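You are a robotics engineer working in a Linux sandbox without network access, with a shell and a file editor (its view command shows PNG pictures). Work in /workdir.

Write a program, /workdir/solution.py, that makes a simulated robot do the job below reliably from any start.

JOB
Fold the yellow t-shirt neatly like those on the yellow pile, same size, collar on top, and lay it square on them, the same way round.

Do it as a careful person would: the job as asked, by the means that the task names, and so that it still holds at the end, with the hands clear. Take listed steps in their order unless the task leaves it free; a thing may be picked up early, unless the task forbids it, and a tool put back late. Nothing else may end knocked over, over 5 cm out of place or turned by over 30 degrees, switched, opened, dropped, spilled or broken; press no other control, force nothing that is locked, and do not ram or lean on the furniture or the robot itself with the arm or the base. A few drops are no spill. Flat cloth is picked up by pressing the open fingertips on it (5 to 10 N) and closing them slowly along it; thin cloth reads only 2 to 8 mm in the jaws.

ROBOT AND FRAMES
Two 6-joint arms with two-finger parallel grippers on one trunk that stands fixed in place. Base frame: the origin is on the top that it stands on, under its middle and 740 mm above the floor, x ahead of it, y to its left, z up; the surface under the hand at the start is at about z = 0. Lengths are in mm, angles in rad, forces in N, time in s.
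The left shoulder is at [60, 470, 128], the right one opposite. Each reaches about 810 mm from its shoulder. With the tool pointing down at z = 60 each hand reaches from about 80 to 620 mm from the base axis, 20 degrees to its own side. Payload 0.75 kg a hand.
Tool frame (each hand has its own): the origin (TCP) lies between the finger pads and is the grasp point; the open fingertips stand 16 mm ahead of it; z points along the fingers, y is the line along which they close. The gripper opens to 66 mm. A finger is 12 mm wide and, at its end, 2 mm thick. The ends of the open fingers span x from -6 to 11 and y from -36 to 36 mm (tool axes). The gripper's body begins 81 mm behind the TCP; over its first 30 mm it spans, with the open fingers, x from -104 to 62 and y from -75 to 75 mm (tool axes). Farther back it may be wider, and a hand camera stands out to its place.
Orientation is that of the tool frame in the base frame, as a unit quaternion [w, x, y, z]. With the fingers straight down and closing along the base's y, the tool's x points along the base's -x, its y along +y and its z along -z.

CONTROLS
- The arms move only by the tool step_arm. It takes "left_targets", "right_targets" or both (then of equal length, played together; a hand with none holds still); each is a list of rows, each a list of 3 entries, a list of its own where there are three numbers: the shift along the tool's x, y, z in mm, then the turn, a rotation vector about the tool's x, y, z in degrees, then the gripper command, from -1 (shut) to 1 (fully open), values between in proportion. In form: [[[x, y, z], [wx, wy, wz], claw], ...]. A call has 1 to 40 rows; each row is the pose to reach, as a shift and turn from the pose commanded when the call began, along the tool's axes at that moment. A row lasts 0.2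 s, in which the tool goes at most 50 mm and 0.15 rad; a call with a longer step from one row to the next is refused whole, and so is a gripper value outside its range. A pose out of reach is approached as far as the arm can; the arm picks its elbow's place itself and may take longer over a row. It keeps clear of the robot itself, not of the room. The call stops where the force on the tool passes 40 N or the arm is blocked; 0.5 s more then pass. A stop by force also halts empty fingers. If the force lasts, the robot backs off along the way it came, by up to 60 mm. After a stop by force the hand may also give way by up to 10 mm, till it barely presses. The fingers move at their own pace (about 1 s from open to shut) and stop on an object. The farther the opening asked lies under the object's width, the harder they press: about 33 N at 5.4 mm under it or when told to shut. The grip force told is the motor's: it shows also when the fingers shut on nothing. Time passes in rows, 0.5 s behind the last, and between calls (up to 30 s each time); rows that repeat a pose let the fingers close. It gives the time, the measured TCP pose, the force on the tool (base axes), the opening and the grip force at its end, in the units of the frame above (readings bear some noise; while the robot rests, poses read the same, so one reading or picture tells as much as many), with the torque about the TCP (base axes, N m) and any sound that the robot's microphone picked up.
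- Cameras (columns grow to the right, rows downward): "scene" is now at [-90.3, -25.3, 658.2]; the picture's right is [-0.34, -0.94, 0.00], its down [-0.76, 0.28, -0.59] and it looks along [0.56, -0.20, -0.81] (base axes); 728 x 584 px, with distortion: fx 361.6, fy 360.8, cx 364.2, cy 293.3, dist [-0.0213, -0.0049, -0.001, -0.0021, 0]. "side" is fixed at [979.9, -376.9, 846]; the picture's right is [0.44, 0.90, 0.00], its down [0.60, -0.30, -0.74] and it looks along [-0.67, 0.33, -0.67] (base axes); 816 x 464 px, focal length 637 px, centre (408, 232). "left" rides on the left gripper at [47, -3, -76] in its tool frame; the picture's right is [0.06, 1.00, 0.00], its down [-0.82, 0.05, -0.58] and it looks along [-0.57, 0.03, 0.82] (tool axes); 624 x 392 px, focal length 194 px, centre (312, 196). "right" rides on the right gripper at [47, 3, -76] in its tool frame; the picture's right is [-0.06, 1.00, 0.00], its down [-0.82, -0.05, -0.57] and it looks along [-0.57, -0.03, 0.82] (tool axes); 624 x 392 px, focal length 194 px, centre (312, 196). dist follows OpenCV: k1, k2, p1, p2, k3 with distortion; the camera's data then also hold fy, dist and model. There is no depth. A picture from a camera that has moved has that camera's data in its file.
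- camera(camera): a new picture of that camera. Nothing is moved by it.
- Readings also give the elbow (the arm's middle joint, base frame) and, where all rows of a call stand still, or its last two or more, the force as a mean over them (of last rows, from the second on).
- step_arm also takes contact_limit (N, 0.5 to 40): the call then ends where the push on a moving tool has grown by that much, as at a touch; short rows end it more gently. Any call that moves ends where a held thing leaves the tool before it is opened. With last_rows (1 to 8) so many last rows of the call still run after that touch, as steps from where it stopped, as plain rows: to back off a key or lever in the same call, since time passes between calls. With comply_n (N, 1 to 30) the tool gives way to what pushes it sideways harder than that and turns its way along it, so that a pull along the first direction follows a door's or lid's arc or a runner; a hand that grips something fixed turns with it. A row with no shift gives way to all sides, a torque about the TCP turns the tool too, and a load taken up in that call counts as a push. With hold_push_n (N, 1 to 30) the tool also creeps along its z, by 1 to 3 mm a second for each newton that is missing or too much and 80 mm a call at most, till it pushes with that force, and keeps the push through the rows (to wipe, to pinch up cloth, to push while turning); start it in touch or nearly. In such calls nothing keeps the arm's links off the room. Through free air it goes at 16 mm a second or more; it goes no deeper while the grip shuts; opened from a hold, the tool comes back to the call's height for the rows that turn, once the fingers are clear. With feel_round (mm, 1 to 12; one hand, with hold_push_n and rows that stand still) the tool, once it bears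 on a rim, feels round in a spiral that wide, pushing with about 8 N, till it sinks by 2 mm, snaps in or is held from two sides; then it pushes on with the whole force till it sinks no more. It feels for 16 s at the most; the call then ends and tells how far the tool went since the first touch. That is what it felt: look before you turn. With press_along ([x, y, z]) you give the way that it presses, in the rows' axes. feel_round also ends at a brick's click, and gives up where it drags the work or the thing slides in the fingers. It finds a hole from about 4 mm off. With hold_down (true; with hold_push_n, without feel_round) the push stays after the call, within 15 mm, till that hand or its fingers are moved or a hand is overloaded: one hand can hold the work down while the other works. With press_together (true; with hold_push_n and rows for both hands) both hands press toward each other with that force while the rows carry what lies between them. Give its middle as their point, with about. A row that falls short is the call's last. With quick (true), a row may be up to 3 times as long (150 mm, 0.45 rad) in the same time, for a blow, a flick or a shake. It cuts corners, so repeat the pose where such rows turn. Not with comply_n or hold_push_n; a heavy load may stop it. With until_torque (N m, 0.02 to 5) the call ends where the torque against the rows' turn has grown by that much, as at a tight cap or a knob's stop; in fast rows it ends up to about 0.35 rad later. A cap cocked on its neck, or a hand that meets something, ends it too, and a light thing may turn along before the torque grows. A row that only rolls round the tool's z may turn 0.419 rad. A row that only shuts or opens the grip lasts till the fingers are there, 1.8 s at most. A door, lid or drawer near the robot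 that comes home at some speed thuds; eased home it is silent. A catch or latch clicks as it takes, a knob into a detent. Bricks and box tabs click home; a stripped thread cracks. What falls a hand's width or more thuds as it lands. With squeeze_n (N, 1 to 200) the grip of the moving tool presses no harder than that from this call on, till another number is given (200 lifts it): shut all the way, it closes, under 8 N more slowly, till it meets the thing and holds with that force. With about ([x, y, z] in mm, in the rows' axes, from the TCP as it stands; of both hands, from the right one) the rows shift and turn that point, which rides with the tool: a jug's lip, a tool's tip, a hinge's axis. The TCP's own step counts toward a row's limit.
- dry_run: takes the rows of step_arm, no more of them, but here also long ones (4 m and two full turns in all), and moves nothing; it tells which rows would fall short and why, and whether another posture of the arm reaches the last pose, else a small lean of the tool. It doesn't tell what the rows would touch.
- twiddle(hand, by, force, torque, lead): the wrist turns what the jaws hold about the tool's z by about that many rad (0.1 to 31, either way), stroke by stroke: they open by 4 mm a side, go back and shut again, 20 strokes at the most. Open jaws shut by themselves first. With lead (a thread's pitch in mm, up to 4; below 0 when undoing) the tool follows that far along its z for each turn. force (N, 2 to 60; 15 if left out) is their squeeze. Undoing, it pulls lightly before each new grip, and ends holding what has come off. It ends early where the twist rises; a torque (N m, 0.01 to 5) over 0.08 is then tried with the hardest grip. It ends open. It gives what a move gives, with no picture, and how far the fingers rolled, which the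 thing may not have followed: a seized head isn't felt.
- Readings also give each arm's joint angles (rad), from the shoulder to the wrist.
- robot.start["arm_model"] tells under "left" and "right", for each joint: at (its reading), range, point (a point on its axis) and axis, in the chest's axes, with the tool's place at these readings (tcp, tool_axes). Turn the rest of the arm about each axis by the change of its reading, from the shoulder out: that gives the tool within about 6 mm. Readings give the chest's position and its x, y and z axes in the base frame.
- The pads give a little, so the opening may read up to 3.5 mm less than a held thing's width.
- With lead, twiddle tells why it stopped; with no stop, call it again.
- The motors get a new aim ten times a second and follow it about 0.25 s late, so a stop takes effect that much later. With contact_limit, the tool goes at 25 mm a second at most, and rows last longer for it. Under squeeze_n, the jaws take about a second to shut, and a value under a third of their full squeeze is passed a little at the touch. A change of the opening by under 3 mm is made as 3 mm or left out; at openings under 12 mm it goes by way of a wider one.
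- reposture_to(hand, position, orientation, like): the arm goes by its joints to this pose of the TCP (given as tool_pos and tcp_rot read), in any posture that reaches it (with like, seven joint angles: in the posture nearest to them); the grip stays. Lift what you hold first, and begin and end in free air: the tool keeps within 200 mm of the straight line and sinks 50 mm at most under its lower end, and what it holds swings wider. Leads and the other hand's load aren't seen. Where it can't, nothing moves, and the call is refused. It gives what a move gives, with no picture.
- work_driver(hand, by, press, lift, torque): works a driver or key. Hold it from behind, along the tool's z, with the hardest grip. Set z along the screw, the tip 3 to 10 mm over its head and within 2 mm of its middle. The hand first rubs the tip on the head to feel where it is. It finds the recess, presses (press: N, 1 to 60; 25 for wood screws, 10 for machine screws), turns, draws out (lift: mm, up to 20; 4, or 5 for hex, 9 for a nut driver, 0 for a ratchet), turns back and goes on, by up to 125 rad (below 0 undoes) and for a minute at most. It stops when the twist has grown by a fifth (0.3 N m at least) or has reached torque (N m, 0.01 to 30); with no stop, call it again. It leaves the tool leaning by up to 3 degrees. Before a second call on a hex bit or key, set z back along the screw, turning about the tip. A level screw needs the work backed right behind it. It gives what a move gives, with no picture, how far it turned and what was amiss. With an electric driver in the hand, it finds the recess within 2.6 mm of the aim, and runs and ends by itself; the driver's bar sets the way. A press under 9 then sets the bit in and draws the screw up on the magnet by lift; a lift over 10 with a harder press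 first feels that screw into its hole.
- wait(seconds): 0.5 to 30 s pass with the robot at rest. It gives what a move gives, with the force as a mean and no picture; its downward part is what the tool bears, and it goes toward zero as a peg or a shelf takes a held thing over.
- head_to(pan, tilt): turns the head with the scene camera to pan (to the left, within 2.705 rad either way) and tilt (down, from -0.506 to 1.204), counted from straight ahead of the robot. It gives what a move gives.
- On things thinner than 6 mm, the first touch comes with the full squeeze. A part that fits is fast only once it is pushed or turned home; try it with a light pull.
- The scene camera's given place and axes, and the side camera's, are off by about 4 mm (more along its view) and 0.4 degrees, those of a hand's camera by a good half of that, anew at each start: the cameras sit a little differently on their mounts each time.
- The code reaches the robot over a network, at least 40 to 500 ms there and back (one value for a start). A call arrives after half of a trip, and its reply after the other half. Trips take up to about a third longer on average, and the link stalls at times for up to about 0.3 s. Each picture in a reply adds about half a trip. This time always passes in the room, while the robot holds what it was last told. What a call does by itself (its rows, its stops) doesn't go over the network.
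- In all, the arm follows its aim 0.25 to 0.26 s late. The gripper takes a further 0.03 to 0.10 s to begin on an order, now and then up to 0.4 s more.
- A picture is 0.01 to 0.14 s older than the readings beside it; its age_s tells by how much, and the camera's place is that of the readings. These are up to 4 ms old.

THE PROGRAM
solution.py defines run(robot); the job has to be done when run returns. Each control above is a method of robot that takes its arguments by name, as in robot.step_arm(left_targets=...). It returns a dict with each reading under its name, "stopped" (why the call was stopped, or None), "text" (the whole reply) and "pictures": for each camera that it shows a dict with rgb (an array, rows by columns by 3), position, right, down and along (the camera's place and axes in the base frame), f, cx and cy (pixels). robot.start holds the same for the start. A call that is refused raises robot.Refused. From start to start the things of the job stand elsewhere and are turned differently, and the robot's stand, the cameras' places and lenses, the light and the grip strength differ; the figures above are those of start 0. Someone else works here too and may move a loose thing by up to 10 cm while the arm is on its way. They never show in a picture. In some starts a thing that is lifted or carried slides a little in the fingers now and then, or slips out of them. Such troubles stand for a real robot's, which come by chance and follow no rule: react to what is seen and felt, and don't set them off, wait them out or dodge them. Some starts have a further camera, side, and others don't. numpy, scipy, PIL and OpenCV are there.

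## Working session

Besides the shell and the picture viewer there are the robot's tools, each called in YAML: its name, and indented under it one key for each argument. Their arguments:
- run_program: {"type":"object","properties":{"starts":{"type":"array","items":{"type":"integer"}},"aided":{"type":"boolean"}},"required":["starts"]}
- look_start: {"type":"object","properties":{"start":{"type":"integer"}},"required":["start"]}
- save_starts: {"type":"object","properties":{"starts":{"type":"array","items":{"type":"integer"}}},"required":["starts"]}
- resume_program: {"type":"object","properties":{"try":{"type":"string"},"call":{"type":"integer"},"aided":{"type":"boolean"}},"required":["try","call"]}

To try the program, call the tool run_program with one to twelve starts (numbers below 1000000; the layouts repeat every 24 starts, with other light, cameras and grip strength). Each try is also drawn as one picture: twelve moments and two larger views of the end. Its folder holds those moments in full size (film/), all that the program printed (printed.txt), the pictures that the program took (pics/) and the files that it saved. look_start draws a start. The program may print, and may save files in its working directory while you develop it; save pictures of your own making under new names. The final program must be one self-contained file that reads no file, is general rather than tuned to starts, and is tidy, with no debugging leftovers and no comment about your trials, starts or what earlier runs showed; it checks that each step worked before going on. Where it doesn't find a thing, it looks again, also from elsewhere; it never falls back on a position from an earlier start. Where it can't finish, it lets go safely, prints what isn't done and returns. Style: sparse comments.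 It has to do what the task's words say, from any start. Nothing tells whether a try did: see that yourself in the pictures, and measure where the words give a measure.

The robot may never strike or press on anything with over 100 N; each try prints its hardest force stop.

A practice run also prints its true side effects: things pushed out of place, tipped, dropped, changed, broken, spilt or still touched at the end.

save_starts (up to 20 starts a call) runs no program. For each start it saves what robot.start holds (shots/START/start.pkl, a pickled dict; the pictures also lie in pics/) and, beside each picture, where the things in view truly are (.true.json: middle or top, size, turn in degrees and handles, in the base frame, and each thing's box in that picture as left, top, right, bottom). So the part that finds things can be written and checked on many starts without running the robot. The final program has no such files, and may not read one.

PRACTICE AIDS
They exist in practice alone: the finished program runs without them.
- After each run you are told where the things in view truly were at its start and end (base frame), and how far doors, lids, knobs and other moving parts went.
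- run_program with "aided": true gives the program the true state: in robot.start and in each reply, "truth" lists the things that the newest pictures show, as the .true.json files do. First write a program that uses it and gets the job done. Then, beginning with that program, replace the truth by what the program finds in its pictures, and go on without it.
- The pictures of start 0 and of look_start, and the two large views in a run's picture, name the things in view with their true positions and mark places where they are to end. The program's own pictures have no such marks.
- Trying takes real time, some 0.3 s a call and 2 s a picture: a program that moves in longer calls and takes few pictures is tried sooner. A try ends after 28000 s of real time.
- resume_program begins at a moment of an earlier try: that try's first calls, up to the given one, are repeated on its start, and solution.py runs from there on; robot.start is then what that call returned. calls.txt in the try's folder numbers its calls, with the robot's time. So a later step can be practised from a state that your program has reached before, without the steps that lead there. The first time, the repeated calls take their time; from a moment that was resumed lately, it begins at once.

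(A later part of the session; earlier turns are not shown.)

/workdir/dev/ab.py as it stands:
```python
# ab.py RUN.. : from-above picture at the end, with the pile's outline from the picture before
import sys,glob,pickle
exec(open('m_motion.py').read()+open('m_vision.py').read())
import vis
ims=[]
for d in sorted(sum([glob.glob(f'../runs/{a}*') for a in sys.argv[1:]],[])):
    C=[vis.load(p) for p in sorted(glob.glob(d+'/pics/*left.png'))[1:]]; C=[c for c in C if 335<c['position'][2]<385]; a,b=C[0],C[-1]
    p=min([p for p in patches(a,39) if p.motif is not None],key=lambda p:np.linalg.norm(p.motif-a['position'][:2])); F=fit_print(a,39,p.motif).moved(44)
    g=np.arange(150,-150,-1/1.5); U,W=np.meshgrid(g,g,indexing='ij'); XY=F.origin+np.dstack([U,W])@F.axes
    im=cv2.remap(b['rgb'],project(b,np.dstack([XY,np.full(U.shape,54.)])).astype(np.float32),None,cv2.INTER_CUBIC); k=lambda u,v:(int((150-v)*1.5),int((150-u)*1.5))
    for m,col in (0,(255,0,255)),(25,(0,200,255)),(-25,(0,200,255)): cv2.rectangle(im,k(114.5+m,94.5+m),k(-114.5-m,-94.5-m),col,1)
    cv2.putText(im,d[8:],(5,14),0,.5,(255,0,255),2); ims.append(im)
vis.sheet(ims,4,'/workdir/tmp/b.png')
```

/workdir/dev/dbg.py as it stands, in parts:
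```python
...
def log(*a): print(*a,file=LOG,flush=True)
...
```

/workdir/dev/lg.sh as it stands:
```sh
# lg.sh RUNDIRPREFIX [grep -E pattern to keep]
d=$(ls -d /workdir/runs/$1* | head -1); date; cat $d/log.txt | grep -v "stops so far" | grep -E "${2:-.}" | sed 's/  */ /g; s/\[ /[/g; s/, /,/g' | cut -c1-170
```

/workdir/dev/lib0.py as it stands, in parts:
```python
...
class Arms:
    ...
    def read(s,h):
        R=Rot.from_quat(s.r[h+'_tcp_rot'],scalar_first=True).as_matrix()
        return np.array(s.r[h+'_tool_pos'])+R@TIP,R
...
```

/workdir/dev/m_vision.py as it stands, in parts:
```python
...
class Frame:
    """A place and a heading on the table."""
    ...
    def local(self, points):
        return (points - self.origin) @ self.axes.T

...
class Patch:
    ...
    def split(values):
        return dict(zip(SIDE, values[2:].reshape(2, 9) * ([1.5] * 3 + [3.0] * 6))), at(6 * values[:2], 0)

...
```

View /workdir/runs/049_start59/film.png

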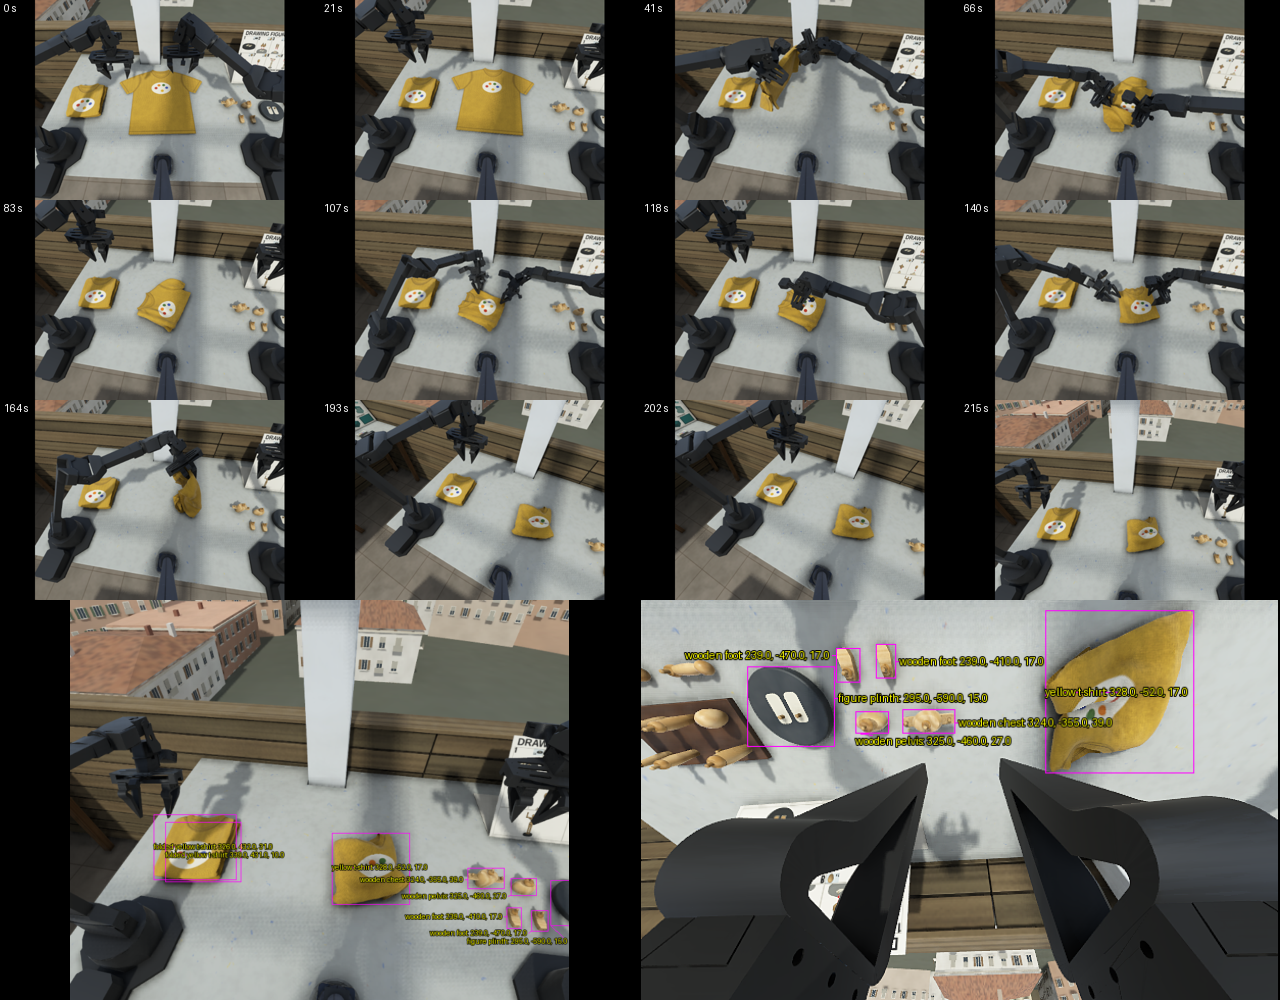

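```bash
cd /workdir/dev; bash lg.sh 049_start59 "." | sed -n '/^clamp/,$p' | cut -c1-170 | head -50; ls ../runs/049_start59/pics | tail -42 | tr '\n' ' '; cat sh.py; python3 ab.py 049_start4 049_start50 049_start51 049_start52 049_start53 049_start54 049_start55 049_start56 049_start57 049_start58
```

```text
clamp [-4.6 21.6]
lay t163.2 w1388 | l [323 -75 209] e[0 -1 -4] F[9 -11 0] op 6.1 16 
 T [[343,-20,180],[402,-22,4],[349,-19,26],[330,-71,143],[356,2,132],[319,-61,260]] 133.0
hangs
lay t170.3 w1531 | l [311 -37 21] e[4 0 18] F[-1 5 20] op 5.4 30 
 T [[370,-14,23],[404,-25,3],[344,-12,14],[336,-81,26],[396,-50,13],[323,-59,68]] 24.0
smooth t172.3 w1565 | l [311 -37 42] e[1 4 -7] F[0 -1 -8] op 44.2 0 
 T [[371,-15,22],[404,-25,3],[346,-10,11],[336,-81,26],[396,-50,12],[322,-59,58]] 21.0
smooth t173.8 w1586 | l [295 -12 42] e[1 1 -5] F[8 -11 -8] op 44.2 0 
smooth t175.3 w1614 | l [252 -14 42] e[0 2 -5] F[10 -10 -9] op 44.2 0 
 T [[364,-10,20],[404,-25,4],[342,-7,12],[330,-80,24],[397,-44,12],[315,-59,54]] 18.0
smooth t176.8 w1637 | l [300 0 42] e[1 0 1] F[-10 8 5] op 44.2 0 
 T [[367,-12,20],[404,-26,3],[344,-8,12],[330,-80,25],[397,-44,11],[317,-59,54]] 18.0
smooth t178.7 w1665 | l [369 13 42] e[1 0 2] F[-12 7 3] op 44.2 0 
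 T [[387,-21,22],[414,-34,4],[360,-10,12],[335,-80,25],[406,-52,10],[328,-57,54]] 18.0
smooth t180.3 w1689 | l [369 13 27] e[3 0 7] F[-12 10 10] op 4.4 30 
 T [[390,-24,21],[414,-34,4],[358,-11,10],[335,-81,25],[406,-52,10],[329,-58,54]] 18.0
smooth t181.8 w1720 | l [363 32 27] e[1 -1 4] F[13 -9 -4] op 4.4 30 
 T [[388,-7,15],[415,-34,3],[357,-2,13],[338,-75,21],[409,-47,11],[328,-51,53]] 18.0
smooth t183.3 w1742 | l [363 32 42] e[-2 1 -6] F[5 -5 -9] op 44.2 0 
 T [[390,-10,15],[415,-34,3],[357,-4,13],[337,-75,21],[410,-47,11],[328,-52,52]] 17.0
smooth t185.4 w1751 | l [376 107 42] e[0 0 -1] F[8 -6 -8] op 44.2 0 
smooth t187.1 w1753 | l [374 98 170] e[0 -1 -2] F[1 0 -8] op 44.2 0 
TROUBLE the far sleeve hung loose
park t190.4 w1757 | l [290 300 290] e[0 -2 1] F[4 -1 -5] op 35.4 0 | r [290 -300 290] e[0 -1 4] F[-1 -2 0] op 36.4 0 
pile <[322.2 431.3] 8.0> (<[307.4 417.9] 7.5>,array([208.2,188.2])) 318.0
pile <[325.1 429.9] 8.2> (<[310.3 417.1] 4.7>,array([207.1,187.4])) 316.0
pile <[320.3 433.3] 7.9> (<[305.6 419.1] 6.9>,array([207.7,191.1])) 318.0
pile <[322.1 429.9] 8.0> (<[307.6 416.8] 7.5>,array([207.6,187. ])) 316.0
TROUBLE the shirt or the pile was not found
park t198.5 w1778 | l [290 300 290] e[-1 -2 3] F[2 -2 -3] op 35.4 0 | r [290 -300 290] e[0 -1 3] F[-1 -1 -1] op 36.4 0 
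pile <[322.2 431.3] 8.0> (<[307.6 417.6] 6.0>,array([207.3,189. ])) 318.0
pile <[325.1 429.8] 8.2> (<[310.2 417.2] 5.7>,array([207.5,186.9])) 318.0
pile <[320.3 433.3] 7.9> (<[305.7 419. ] 6.4>,array([207.8,190.2])) 318.0
pile <[322.1 429.9] 7.9> (<[308. 416.6] 6.4>,array([207.2,187.3])) 316.0
TROUBLE the shirt or the pile was not found
park t207.8 w1799 | l [290 300 290] e[-1 -2 5] F[4 -3 -1] op 35.4 0 | r [290 -300 290] e[0 -1 3] F[-1 -1 0] op 36.4 0 
FINAL [-30.6 -22.6] -1.0 [200.3 180.7] [-57.6 -12. ] ([(-90,-108,65),(0,-118,70),(80,-68,36)],'u',[(-70,-133,75),(0,-132,69),(70,-104,63)])
survey t210.6 w1806 | l [311 428 172] e[-1 -2 3] F[1 -2 5] op 66.0 0 
survey t212.0 w1808 | l [307 382 172] e[-2 1 2] F[-11 3 -3] op 66.0 0 
survey t213.5 w1811 | l [351 434 172] e[-1 -1 2] F[-13 0 -5] op 66.0 0 
survey t215.1 w1815 | l [295 471 172] e[-1 0 -1] F[14 0 2] op 66.0 0 
086_scene.json 086_scene.png 090_scene.json 090_scene.png 105_side.json 105_side.png 106_scene.json 106_scene.png 107_scene.json 107_scene.png 109_side.json 109_side.png 110_scene.json 110_scene.png 124_scene.json 124_scene.png 126_scene.json 126_scene.png 128_scene.json 128_scene.png 130_scene.json 130_scene.png 133_scene.json 133_scene.png 135_scene.json 135_scene.png 137_scene.json 137_scene.png 139_scene.json 139_scene.png 141_scene.json 141_scene.png 142_side.json 142_side.png 144_left.json 144_left.png 146_left.json 146_left.png 148_left.json 148_left.png 150_left.json 150_left.png # usage: sh.py run cols width names...   (name: 010_left raw; t026 top view; c013 scene crop)
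import sys,glob
from vis import *
d=sorted(glob.glob(f'/workdir/runs/{sys.argv[1]}*'))[0]+'/pics/'
ims=[]
for n in sys.argv[4:]:
    if n[0]=='t': im=top(load(d+f'{int(n[1:]):03d}_scene.png'),6,xr=(40,640),yr=(-400,400))
    elif n[0]=='p': im=top(load(d+f'{int(n[1:]):03d}_scene.png'),50,xr=(50,530),yr=(80,720))
    elif n[0]=='c': im=cv2.resize(load(d+f'{int(n[1:]):03d}_scene.png')['rgb'][120:450,150:590],None,fx=2,fy=2,interpolation=cv2.INTER_CUBIC)
    else: im=load(glob.glob(d+f'{int(n):03d}_*.png')[0])['rgb']
    cv2.putText(im,n,(5,im.shape[0]-8),0,.7,(255,0,255),2); ims.append(im)
sheet(ims,int(sys.argv[2]),'/workdir/tmp/a.png',w=int(sys.argv[3]))
```

View /workdir/tmp/b.png

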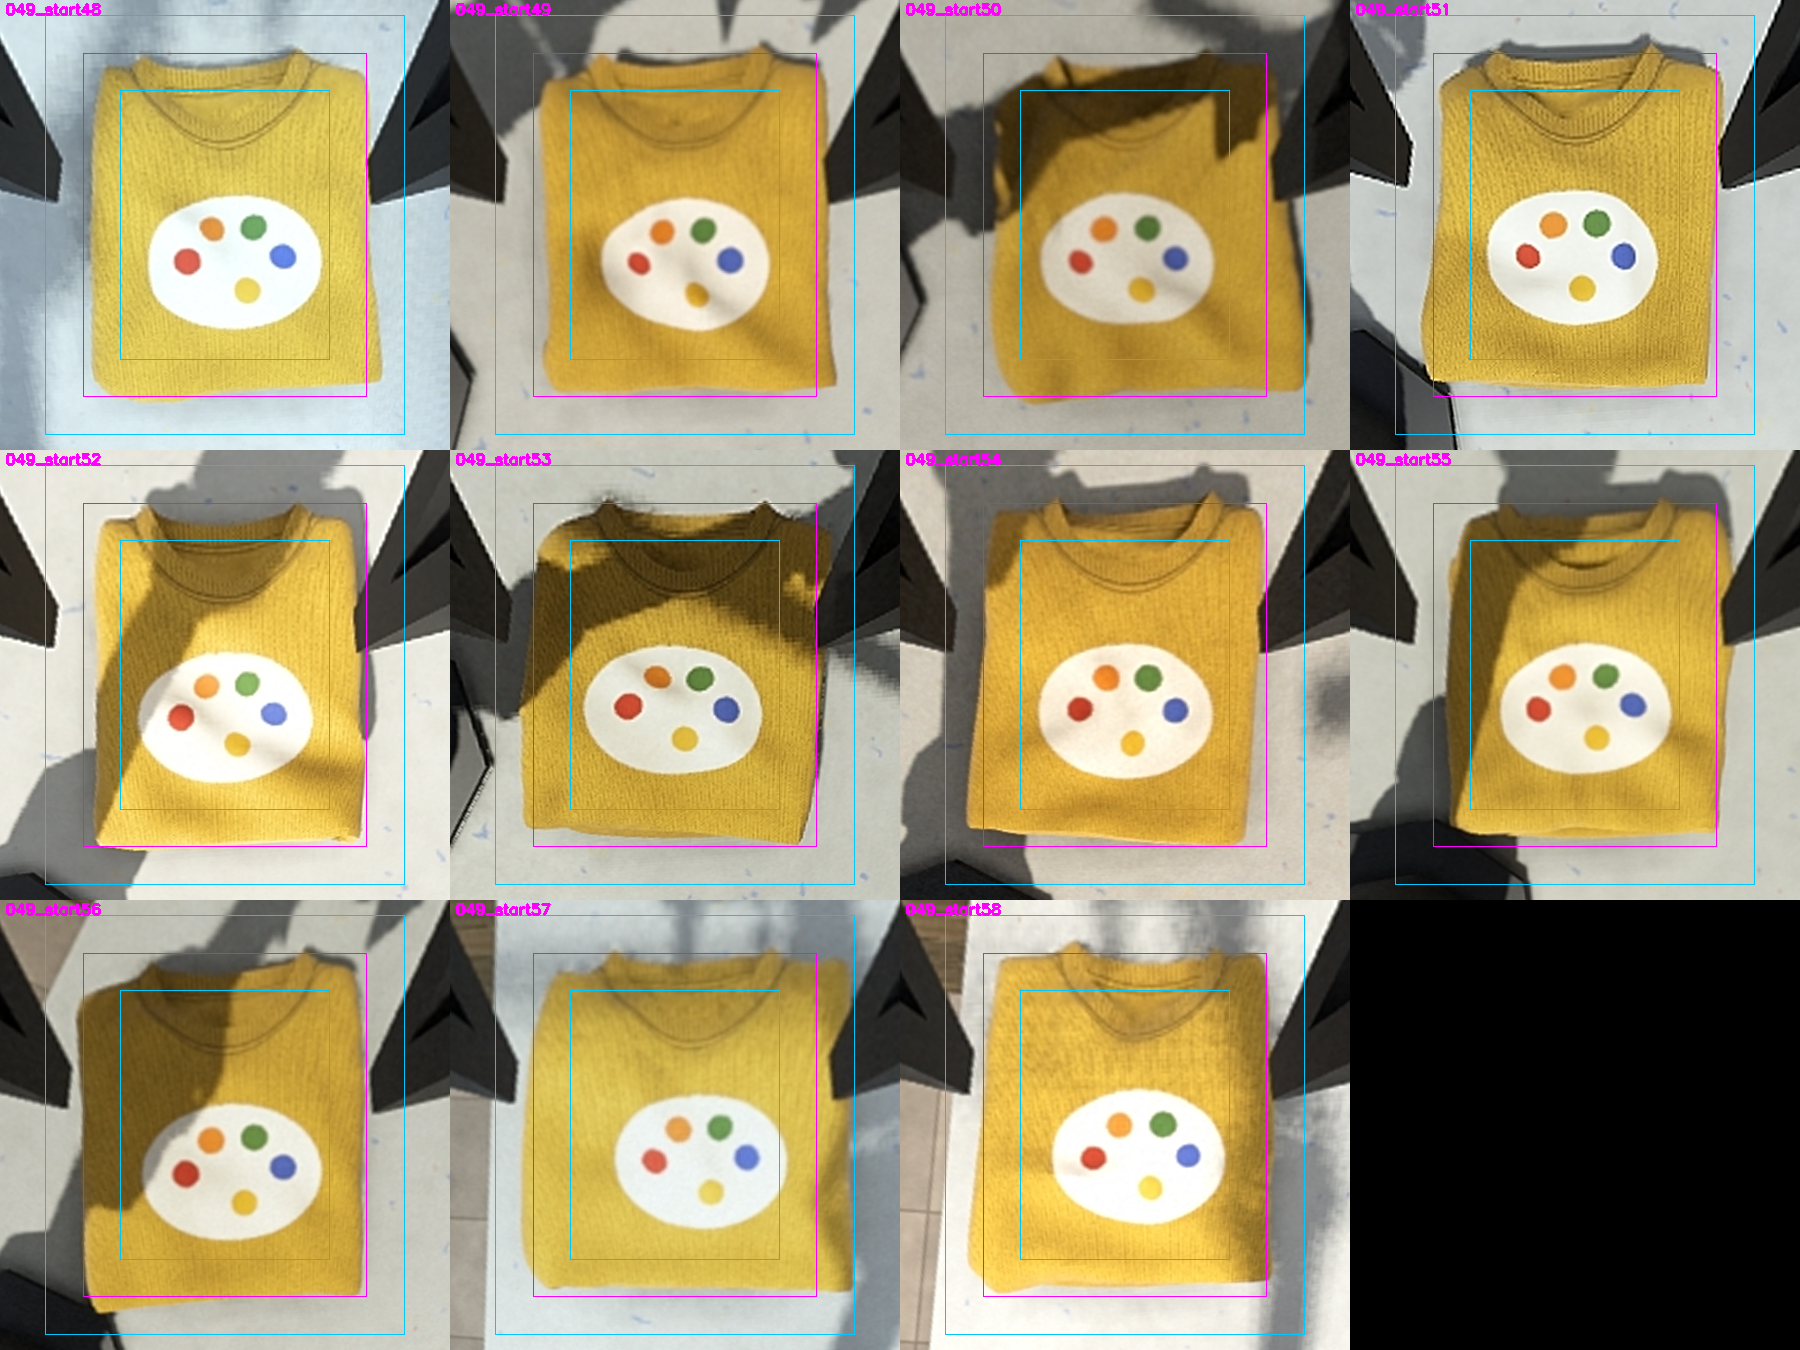

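```bash
cd /workdir/dev; ls ../runs/049_start59/pics | grep png | tr '\n' ' '; python3 wd.py 049; cat wd.py; bash lg.sh 049_start59 "." | sed -n '/^fold </,/^clamp/p' | cut -c1-190 | head -90
```

```text
000_left.png 000_right.png 000_scene.png 000_side.png 003_scene.png 005_left.png 006_right.png 009_left.png 010_right.png 012_left.png 013_right.png 016_scene.png 017_scene.png 019_scene.png 035_scene.png 036_scene.png 038_scene.png 054_scene.png 055_scene.png 057_scene.png 074_scene.png 075_scene.png 077_scene.png 082_scene.png 084_left.png 086_scene.png 090_scene.png 105_side.png 106_scene.png 107_scene.png 109_side.png 110_scene.png 124_scene.png 126_scene.png 128_scene.png 130_scene.png 133_scene.png 135_scene.png 137_scene.png 139_scene.png 141_scene.png 142_side.png 144_left.png 146_left.png 148_left.png 150_left.png 049_start48  z28 | [-167 -229 -199][88 94 91] z31 | [-93 -90 -92][90 92 92] z33 | W184 z33 | W180 z33
049_start49  z34 | [-165 -232 -200][88 94 98] z32 | [-96 -91 -94][87 90 96] z36 | W184 z36 | W182 z35
049_start50  z26 | [-168 -219 -182][81 91 89] z37 | [-104  -98  -99][83 90 91] z37 | W187 z37 | W187 z38
049_start51  z35 | [-168 -234 -202][88 91 91] z31 | [-97 -91 -96][79 87 92] z37 | W181 z37 | W179 z38
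049_start52  z25 | [-170 -212 -203][87 93 99] z33 | [-89 -88 -90][83 85 87] z38 | W175 z38 | W173 z37
049_start53  z23 | [-167 -210 -201][86 95 99] z30 | [-97 -96 -97][86 91 94] z34 | W187 z34 | W186 z32
049_start54  z24 | [-168 -218 -203][90 94 89] z33 | [-91 -91 -97][88 92 89] z33 | W184 z33 | W179 z32
049_start55  z25 | [-169 -233 -205][85 91 93] z28 | [-93 -90 -94][86 91 94] z32 | W182 z32 | W180 z30
049_start56  z25 | [-166 -232 -200][87 93 93] z33 | [-93 -89 -96][92 96 95] z33 | W186 z33 | W184 z32
049_start57  z31 | [-157 -204 -185][143 186 171] z29 | [-165 -215 -194][108  99  94] z39 | [-93 -87 -90][115 110 103] z41 | W192 z43
049_start58  z27 | [-168 -221 -202][102  92  88] z39 | [-96 -91 -96][94 93 89] z38 | W184 z38 | W183 z39
049_start59  z27 | [-165 -220 -202][106  95  96] z42 | [-91 -86 -89][118 106 103] z35 | W193 z35 | W195 z36
import sys,re,glob,numpy as np
num=lambda l:np.array(re.findall(r'-?\d+\.?\d*',l),float)
for d in sorted(sum([glob.glob(f'../runs/{a}*') for a in sys.argv[1:]],[])):
    out=[];top=0;ops=[]
    for l in open(d+'/log.txt'):
        if l.strip().startswith('T ['): top=num(l)[17]
        elif l.startswith('fold <'): n=num(l); out.append(f"{n[[6,9,12]].astype(int)}{n[[7,10,13]].astype(int)} z{top:.0f}" if out else f"z{top:.0f}")
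        elif l.startswith('bundle'): n=num(l); out.append(f"W{n[4]:.0f} z{top:.0f}")
        elif l.startswith('clamp'): break
    print(d[8:].ljust(12),' | '.join([out[0],out[2],out[4],out[5],out[-1]]))
fold <[295.6 -65. ] 71.3> [80.3 -0. ] ([(15,-164,161),(80,-200,215),(170,-198,185)],'u',[(-70,-1,222),(0,0,218),(70,-1,224)])
pile <[322.2 431.3] 8.0> (<[307.5 417.9] 5.5>,array([207.,189.])) 316.0
fold <[295.6 -65. ] 71.3> [80.3 0. ] ([(15,-164,161),(80,-201,215),(170,-198,185)],'u',[(-70,-1,222),(0,0,217),(70,-1,224)])
hover t60.5 w376 | l [262 120 22] e[-1 2 3] F[2 -1 6] op 52.4 0 | r [218 -9 22] e[-1 0 6] F[1 2 6] op 52.4 0 
press t62.2 w394 | l [262 120 -6] e[1 -2 11] F[1 1 18] op 52.4 0 | r [218 -9 -6] e[0 3 12] F[0 1 12] op 52.4 0 
 T [[200,139,3],[510,57,2],[487,11,1],[178,97,1],[371,146,2],[331,32,26]] 7.0
press t63.3 w412 | r [218 -9 -15] e[2 6 20] F[-1 0 18] op 52.4 0 
pinch t65.2 w450 | l [262 120 -6] e[0 -3 11] F[1 0 16] op 6.1 30 | r [218 -9 -15] e[3 8 20] F[0 1 17] op 6.1 30 
 T [[221,135,2],[490,64,2],[482,6,1],[178,96,1],[347,151,2],[320,35,35]] 8.0
pinch t66.5 w477 | l [262 120 40] e[-2 -2 0] F[-1 -2 -9] op 6.1 30 | r [218 -9 40] e[0 2 2] F[1 3 -9] op 5.8 30 
 T [[241,142,2],[483,67,2],[478,7,1],[179,95,1],[340,154,13],[315,36,69]] 17.0
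fold_side t69.2 w537 | l [395 75 168] e[-4 -4 3] F[-12 10 -5] op 6.1 30 | r [351 -54 168] e[-1 1 6] F[-4 -6 -7] op 5.8 30 
 T [[391,88,123],[484,68,2],[478,7,1],[359,45,52],[426,125,112],[391,10,198]] 89.0
fold_side t70.5 w558 | l [357 87 135] e[-4 -2 -2] F[11 -16 1] op 6.1 30 | r [313 -41 135] e[-1 0 0] F[8 17 1] op 5.8 30 
 T [[355,103,87],[482,68,2],[477,7,1],[318,62,13],[388,138,75],[367,17,161]] 62.0
fold_side t71.8 w576 | l [314 102 100] e[-2 0 0] F[9 -14 0] op 6.1 30 | r [271 -27 100] e[0 1 4] F[1 3 5] op 5.8 30 
 T [[316,118,53],[483,68,2],[477,7,1],[309,55,1],[361,149,46],[344,25,126]] 43.0
fold_side t73.3 w598 | l [276 115 55] e[-2 0 0] F[7 -14 -3] op 6.1 30 | r [233 -14 55] e[0 0 4] F[2 4 4] op 5.8 30 
 T [[278,131,8],[483,68,2],[477,7,1],[308,55,1],[344,155,20],[328,31,82]] 22.0
fold_side t74.8 w620 | l [229 131 12] e[-2 -1 4] F[4 -9 1] op 6.1 30 | r [185 2 12] e[3 -2 4] F[0 -6 5] op 5.8 30 
 T [[269,133,2],[460,81,2],[470,11,1],[305,58,1],[310,165,4],[300,43,42]] 9.0
fold_side t76.2 w637 | l [229 131 14] e[-2 1 0] F[3 -7 -4] op 28.2 0 | r [185 2 14] e[2 -2 2] F[0 -11 1] op 27.5 0 
 T [[268,132,2],[460,82,2],[470,11,1],[305,58,1],[311,166,2],[300,42,37]] 9.0
fold_side t77.7 w650 | l [200 140 80] e[3 1 -2] F[0 -2 -9] op 28.2 0 | r [157 12 80] e[1 0 0] F[0 1 -8] op 27.5 0 
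 T [[268,132,2],[459,82,2],[470,11,1],[305,58,1],[312,167,2],[299,43,42]] 9.0
park t82.0 w656 | l [290 300 290] e[-1 -1 2] F[-9 5 -10] op 37.1 0 | r [290 -300 290] e[-1 -1 3] F[-9 -5 -9] op 36.7 0 
pile <[322.2 431.3] 8.0> (<[307.6 418. ] 5.5>,array([207.2,189.4])) 318.0
fold <[244.2 -45.7] 71.3> [77.7 -0. ] ([(15,-165,106),(80,-220,95),(170,-202,96)],'u',[(-70,-1,217),(0,-2,217),(70,0,223)])
pile <[322.2 431.3] 8.0> (<[307.7 417.7] 6.0>,array([207.4,188.9])) 316.0
fold <[244.3 -45.7] 71.3> [77.7 -0. ] ([(15,-165,106),(80,-220,95),(170,-202,96)],'u',[(-70,-1,217),(0,-2,217),(70,0,223)])
hover t86.5 w665 | l [383 80 22] e[-1 0 1] F[2 -1 5] op 52.7 0 | r [339 -48 22] e[-2 -2 6] F[2 2 5] op 52.7 0 
press t88.2 w675 | l [383 80 -6] e[0 -3 11] F[3 -2 15] op 52.7 1 | r [339 -48 -6] e[0 2 12] F[1 0 12] op 52.7 0 
press t89.0 w686 | l [383 80 -10] e[1 -4 14] F[4 -2 18] op 52.7 1 | r [339 -48 -15] e[2 5 20] F[-1 -3 19] op 52.7 0 
 T [[268,132,2],[460,81,2],[470,11,1],[305,58,1],[314,164,2],[301,43,42]] 9.0
pinch t95.6 w765 | l [383 80 -10] e[1 -6 14] F[-5 3 12] op 6.1 23 | r [339 -48 -15] e[2 6 20] F[-2 -3 17] op 8.5 8 
 T [[268,132,2],[446,83,2],[468,10,1],[306,57,1],[336,154,2],[307,40,37]] 10.0
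pinch t96.8 w783 | l [383 80 40] e[-2 -2 -3] F[-1 1 -9] op 5.8 22 | r [339 -48 40] e[-1 2 0] F[1 2 -8] op 8.2 6 
 T [[268,132,2],[433,90,1],[465,10,1],[306,57,1],[339,154,3],[306,41,59]] 16.0
fold_side t99.5 w814 | l [211 139 160] e[1 -2 -2] F[9 -12 0] op 5.8 22 | r [167 10 160] e[2 0 0] F[0 4 -7] op 7.8 6 
 T [[268,131,2],[225,163,98],[240,109,28],[305,56,1],[212,197,88],[201,76,179]] 78.0
fold_side t100.9 w828 | l [224 134 134] e[0 -1 3] F[-10 9 -4] op 5.8 22 | r [180 6 134] e[2 -1 4] F[1 1 5] op 7.8 6 
 T [[268,131,2],[234,161,76],[257,103,10],[305,56,1],[221,193,66],[210,73,156]] 63.0
fold_side t102.2 w845 | l [260 122 100] e[1 0 2] F[-12 10 -2] op 5.8 22 | r [216 -7 100] e[3 1 4] F[-2 2 4] op 7.8 5 
 T [[268,131,2],[263,153,42],[257,105,9],[305,56,1],[245,187,37],[232,67,121]] 43.0
fold_side t103.8 w870 | l [310 105 56] e[0 -2 3] F[-15 10 -2] op 5.8 22 | r [266 -24 56] e[2 -1 5] F[-7 -8 2] op 7.8 5 
 T [[268,131,1],[283,140,17],[257,104,8],[305,56,1],[269,179,26],[251,60,77]] 27.0
fold_side t105.3 w897 | l [362 88 18] e[0 -2 3] F[-18 14 1] op 5.8 22 | r [319 -41 18] e[4 -1 5] F[-10 -9 2] op 7.8 6 
 T [[268,131,2],[324,130,3],[258,104,9],[305,55,1],[316,162,2],[276,52,39]] 14.0
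fold_side t106.7 w912 | l [362 88 20] e[2 -1 3] F[-16 13 -1] op 27.9 0 | r [319 -41 20] e[4 0 3] F[-3 -4 0] op 27.9 0 
fold_side t108.2 w925 | l [391 78 80] e[-1 0 0] F[17 -15 0] op 27.9 0 | r [347 -51 80] e[-1 1 1] F[7 7 -3] op 27.9 0 
 T [[268,131,2],[326,130,3],[258,104,9],[305,55,1],[320,163,2],[279,52,35]] 12.0
park t112.8 w929 | l [290 300 290] e[0 -1 -1] F[9 -8 6] op 36.7 0 | r [290 -300 290] e[0 -1 2] F[1 1 -7] op 36.7 0 
pile <[322.2 431.4] 8.0> (<[307.3 417.6] 7.0>,array([207.7,188.2])) 316.0
fold <[259. -50.4] 73.4> [80.5 -0. ] ([(15,-91,118),(80,-86,106),(170,-89,103)],'u',[(-70,3,216),(0,-2,215),(70,0,221)])
pile <[322.2 431.3] 8.0> (<[307.4 418.2] 6.5>,array([207.8,189. ])) 318.0
bundle <[279. 56.9] 74.0> [217.6 193.2] [-27.3 -13.6] ([(-90,-99,109),(0,-95,95),(80,-100,94)],'u',[(-70,-107,110),(0,-111,111),(70,-107,103)])
hover t117.5 w939 | r [279 57 35] e[-1 1 5] F[-5 -13 1] op 61.9 0 
press t119.4 w952 | r [279 57 -1] e[-2 1 7] F[2 8 9] op 61.9 0 
slide t123.0 w1002 | r [315 -20 -1] e[0 2 8] F[5 12 -1] op 61.5 0 
 T [[366,34,2],[396,-13,4],[339,26,10],[323,-38,1],[420,5,2],[308,-21,36]] 10.0
park t126.1 w1019 | r [290 -300 290] e[0 0 0] F[8 7 6] op 36.4 0 
 T [[367,32,2],[398,-17,3],[339,25,10],[323,-40,1],[422,3,2],[308,-23,36]] 11.0
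pile <[322.2 431.3] 8.0> (<[307.4 417.4] 7.0>,array([207.8,188.9])) 316.0
bundle <[311.6 -22.4] 17.3> [213.4 194.8] [-27.1 -14.4] ([(-90,-99,109),(0,-97,96),(80,-97,93)],'u',[(-70,-104,108),(0,-110,107),(70,-106,97)])
from_above t129.0 w1025 | l [316 430 259] e[0 4 0] F[13 0 7] op 65.6 0 
park t131.3 w1028 | l [290 300 290] e[-2 1 1] F[2 -1 -5] op 36.0 0 
pile <[322.2 431.4] 8.1> (<[307.6 417.9] 5.1>,array([207. ,189.1])) 316.0
bundle <[311.5 -22.6] 17.2> [213.1 194.8] [-26.9 -14.4] ([(-90,-99,109),(0,-97,96),(80,-97,93)],'u',[(-70,-104,108),(0,-110,107),(70,-106,97)])
above [4. -1.5 -0.2]
scoop t135.0 w1035 | l [313 85 43] e[-3 1 4] F[2 -1 5] op 66.0 0 
hover t139.8 w1039 | r [331 -87 35] e[-3 1 4] F[0 1 5] op 62.9 0 
press t142.3 w1061 | r [331 -87 2] e[-1 3 9] F[-5 -4 11] op 60.2 1 
glide t143.6 w1076 | l [313 85 26] e[-3 1 4] F[-3 5 8] op 65.6 0 
glide t144.4 w1086 | l [313 85 22] e[-2 0 8] F[-3 7 14] op 64.9 0 
table 0.6750166106819613
glide t145.5 w1097 | l [312 77 26] e[0 1 4] F[-6 9 6] op 65.6 0 
glide t146.8 w1111 | l [311 69 26] e[1 -1 4] F[-8 11 8] op 65.6 0 
glide t147.9 w1123 | l [310 61 26] e[1 0 4] F[-7 9 5] op 66.0 0 
glide t149.0 w1137 | l [309 53 26] e[1 0 4] F[-7 11 8] op 65.6 0 
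glide t150.0 w1147 | l [307 45 26] e[1 0 4] F[-7 10 7] op 65.6 0 
glide t152.7 w1182 | l [298 -20 28] e[0 1 2] F[-7 11 5] op 66.0 1 
 T [[360,23,2],[399,-17,4],[335,12,17],[326,-48,1],[422,5,2],[309,-31,50]] 14.0
scoop t154.6 w1212 | l [301 0 14] e[0 -5 8] F[6 -14 8] op 6.1 15 
 T [[356,23,2],[399,-17,3],[337,12,20],[326,-46,1],[420,6,2],[310,-31,59]] 16.0
park t159.9 w1302 | r [290 -300 290] e[-2 -1 3] F[-9 -5 -9] op 36.4 0 
 T [[356,23,2],[399,-19,3],[336,13,21],[326,-46,1],[420,3,2],[309,-32,59]] 17.0
clamp [-4.6 21.6]
```

```bash
cd /workdir/dev; cat > f1s.py <<'E'
# first side fold: pinch data vs. result
import sys,re,glob
exec(open('m_motion.py').read()+open('m_vision.py').read())
np.set_printoptions(precision=0,suppress=True,linewidth=220)
num=lambda l:np.array(re.findall(r'-?\d+\.?\d*',l),float)
for d in sorted(sum([glob.glob(f'../runs/{a}*') for a in sys.argv[1:]],[])):
    L=open(d+'/log.txt').read().split('\n'); F=[i for i,l in enumerate(L) if l.startswith('fold <')]
    j=next(i for i,l in enumerate(L) if l.startswith('fold_side')); a=max(i for i in F if i<j); b=min(i for i in F if i>j)
    n=num(L[a]); A=Frame(n[:2],n[2]); m=num(L[b]); B=Frame(m[:2],m[2])
    P=[l for l in L[a:b] if l.startswith('pinch')]; h=[num(x) for x in P[0].split('|')[1:]]; h2=[num(x) for x in P[1].split('|')[1:]]
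    T=[num(l)[:18].reshape(-1,3) for l in L[:b] if l.strip().startswith('T [')]
    T0=[num(l)[:18].reshape(-1,3) for l in L[:a] if l.strip().startswith('T [')][-1]
    e=[num(x) for x in [l for l in L[a:b] if l.startswith('fold_side')][4].split('|')[1:]]
    print(d[8:].ljust(12),'y',int(n[1]),'edge',m[[7,10,13]],'z',T[-1][5,2],'mv',A.local(B.origin),round(B.yaw-A.yaw),'hem',A.local(T0[0,:2]),B.local(T[-1][0,:2]),'slv',A.local(T0[3,:2]),B.local(T[-1][3,:2]),'pv',np.array([A.local(x[:2]+x[3:5])[1] for x in h]),'pz',np.array([x[2]+x[5] for x in h]),'op',h2[0][9],h2[1][9],'endz',np.array([x[2]+x[5] for x in e]))
E
python3 f1s.py 043 049 | sed 's/\. / /g; s/\.\]/]/g; s/  */ /g'; python3 sh.py 049_start59 3 600 t36 t54 t74 105 109 c124
```

```text
043_start24 y -62 edge [81 89 91] z 36.0 mv [ 1 65] -4 hem [184 145] [189 35] slv [111 164] [119 -29] pv [89 92] pz [4 8] op 6.3 5.9 endz [15 15]
043_start25 y -149 edge [106 82 91] z 42.0 mv [-0 57] -1 hem [166 151] [181 26] slv [115 164] [110 -24] pv [86 92] pz [4 4] op 5.5 5.0 endz [14 12]
043_start26 y -153 edge [87 89 90] z 36.0 mv [-3 51] 1 hem [184 163] [183 20] slv [113 168] [112 -13] pv [90 91] pz [2 1] op 7.0 6.7 endz [15 15]
043_start27 y -135 edge [92 95 94] z 38.0 mv [-0 57] 1 hem [186 159] [179 23] slv [119 165] [106 -23] pv [88 91] pz [7 5] op 5.9 7.9 endz [15 12]
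043_start28 y -147 edge [88 92 91] z 34.0 mv [ 2 53] 0 hem [186 166] [185 24] slv [127 176] [109 -21] pv [88 92] pz [0 3] op 5.8 6.8 endz [12 15]
043_start29 y -138 edge [90 95 94] z 33.0 mv [ 1 55] 0 hem [189 170] [187 23] slv [130 180] [117 -27] pv [88 93] pz [8 9] op 5.4 6.1 endz [15 16]
043_start30 y -148 edge [92 96 92] z 42.0 mv [ 1 60] -2 hem [176 152] [176 17] slv [109 158] [109 -36] pv [90 92] pz [2 5] op 6.9 5.5 endz [14 13]
043_start32 y -68 edge [ 92 96 104] z 36.0 mv [ 0 55] -2 hem [193 160] [191 42] slv [123 162] [134 -25] pv [88 93] pz [2 3] op 6.5 6.8 endz [17 15]
043_start33 y -64 edge [82 94 92] z 34.0 mv [ 4 52] 2 hem [188 164] [186 27] slv [116 177] [105 -10] pv [89 93] pz [2 6] op 6.5 6.1 endz [11 16]
043_start34 y -62 edge [90 92 87] z 29.0 mv [-1 54] 2 hem [188 163] [192 26] slv [122 165] [117 -16] pv [88 92] pz [6 7] op 6.2 6.1 endz [14 15]
043_start35 y -63 edge [ 82 95 103] z 33.0 mv [-2 63] -5 hem [192 162] [188 49] slv [130 189] [129 -25] pv [89 91] pz [6 7] op 6.6 6.3 endz [13 14]
043_start7 y -93 edge [89 92 92] z 32.0 mv [-5 56] -1 hem [189 155] [191 16] slv [116 175] [138 -36] pv [87 89] pz [4 0] op 6.1 7.2 endz [13 9]
049_start48 y -63 edge [88 94 91] z 31.0 mv [ 4 56] -1 hem [168 142] [184 36] slv [115 160] [119 -35] pv [87 92] pz [4 5] op 7.0 6.5 endz [16 13]
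049_start49 y -150 edge [88 94 98] z 32.0 mv [ 3 54] 1 hem [167 149] [189 30] slv [127 179] [130 -22] pv [89 89] pz [3 3] op 5.6 7.2 endz [13 14]
049_start50 y -155 edge [81 91 89] z 37.0 mv [-6 57] 1 hem [182 166] [195 12] slv [120 165] [125 -20] pv [90 87] pz [5 1] op 4.8 6.7 endz [14 16]
049_start51 y -139 edge [88 91 91] z 31.0 mv [ 6 54] 1 hem [188 163] [187 34] slv [117 174] [121 -28] pv [89 93] pz [5 4] op 7.3 7.8 endz [15 15]
049_start52 y -138 edge [87 93 99] z 33.0 mv [-0 59] -4 hem [185 167] [184 47] slv [128 163] [122 -19] pv [90 93] pz [3 7] op 6.5 6.5 endz [13 16]
049_start53 y -138 edge [86 95 99] z 30.0 mv [ 2 53] 0 hem [181 165] [184 36] slv [122 157] [126 -29] pv [89 89] pz [5 5] op 6.5 7.2 endz [14 14]
049_start54 y -146 edge [90 94 89] z 33.0 mv [ 1 55] 0 hem [173 164] [181 23] slv [120 172] [118 -39] pv [88 91] pz [6 6] op 5.7 7.3 endz [14 14]
049_start55 y -95 edge [85 91 93] z 28.0 mv [-1 59] -1 hem [204 154] [203 29] slv [117 155] [111 -35] pv [89 91] pz [ 4 -1] op 6.2 6.2 endz [15 9]
049_start56 y -67 edge [87 93 93] z 33.0 mv [ 0 53] 0 hem [189 165] [189 22] slv [126 159] [124 -33] pv [90 93] pz [5 5] op 7.3 7.0 endz [18 15]
049_start57 y -57 edge [108 99 94] z 39.0 mv [ 2 43] 4 hem [189 147] [188 45] slv [133 169] [102 -11] pv [87 94] pz [1 8] op 7.2 6.8 endz [11 21]
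049_start58 y -58 edge [102 92 88] z 39.0 mv [ 1 52] 1 hem [155 144] [171 35] slv [114 165] [106 -27] pv [88 92] pz [3 5] op 6.5 7.9 endz [14 17]
049_start59 y -65 edge [106 95 96] z 42.0 mv [ 2 55] 0 hem [159 156] [176 34] slv [116 163] [118 -24] pv [90 91] pz [5 5] op 6.1 5.8 endz [16 16]
```

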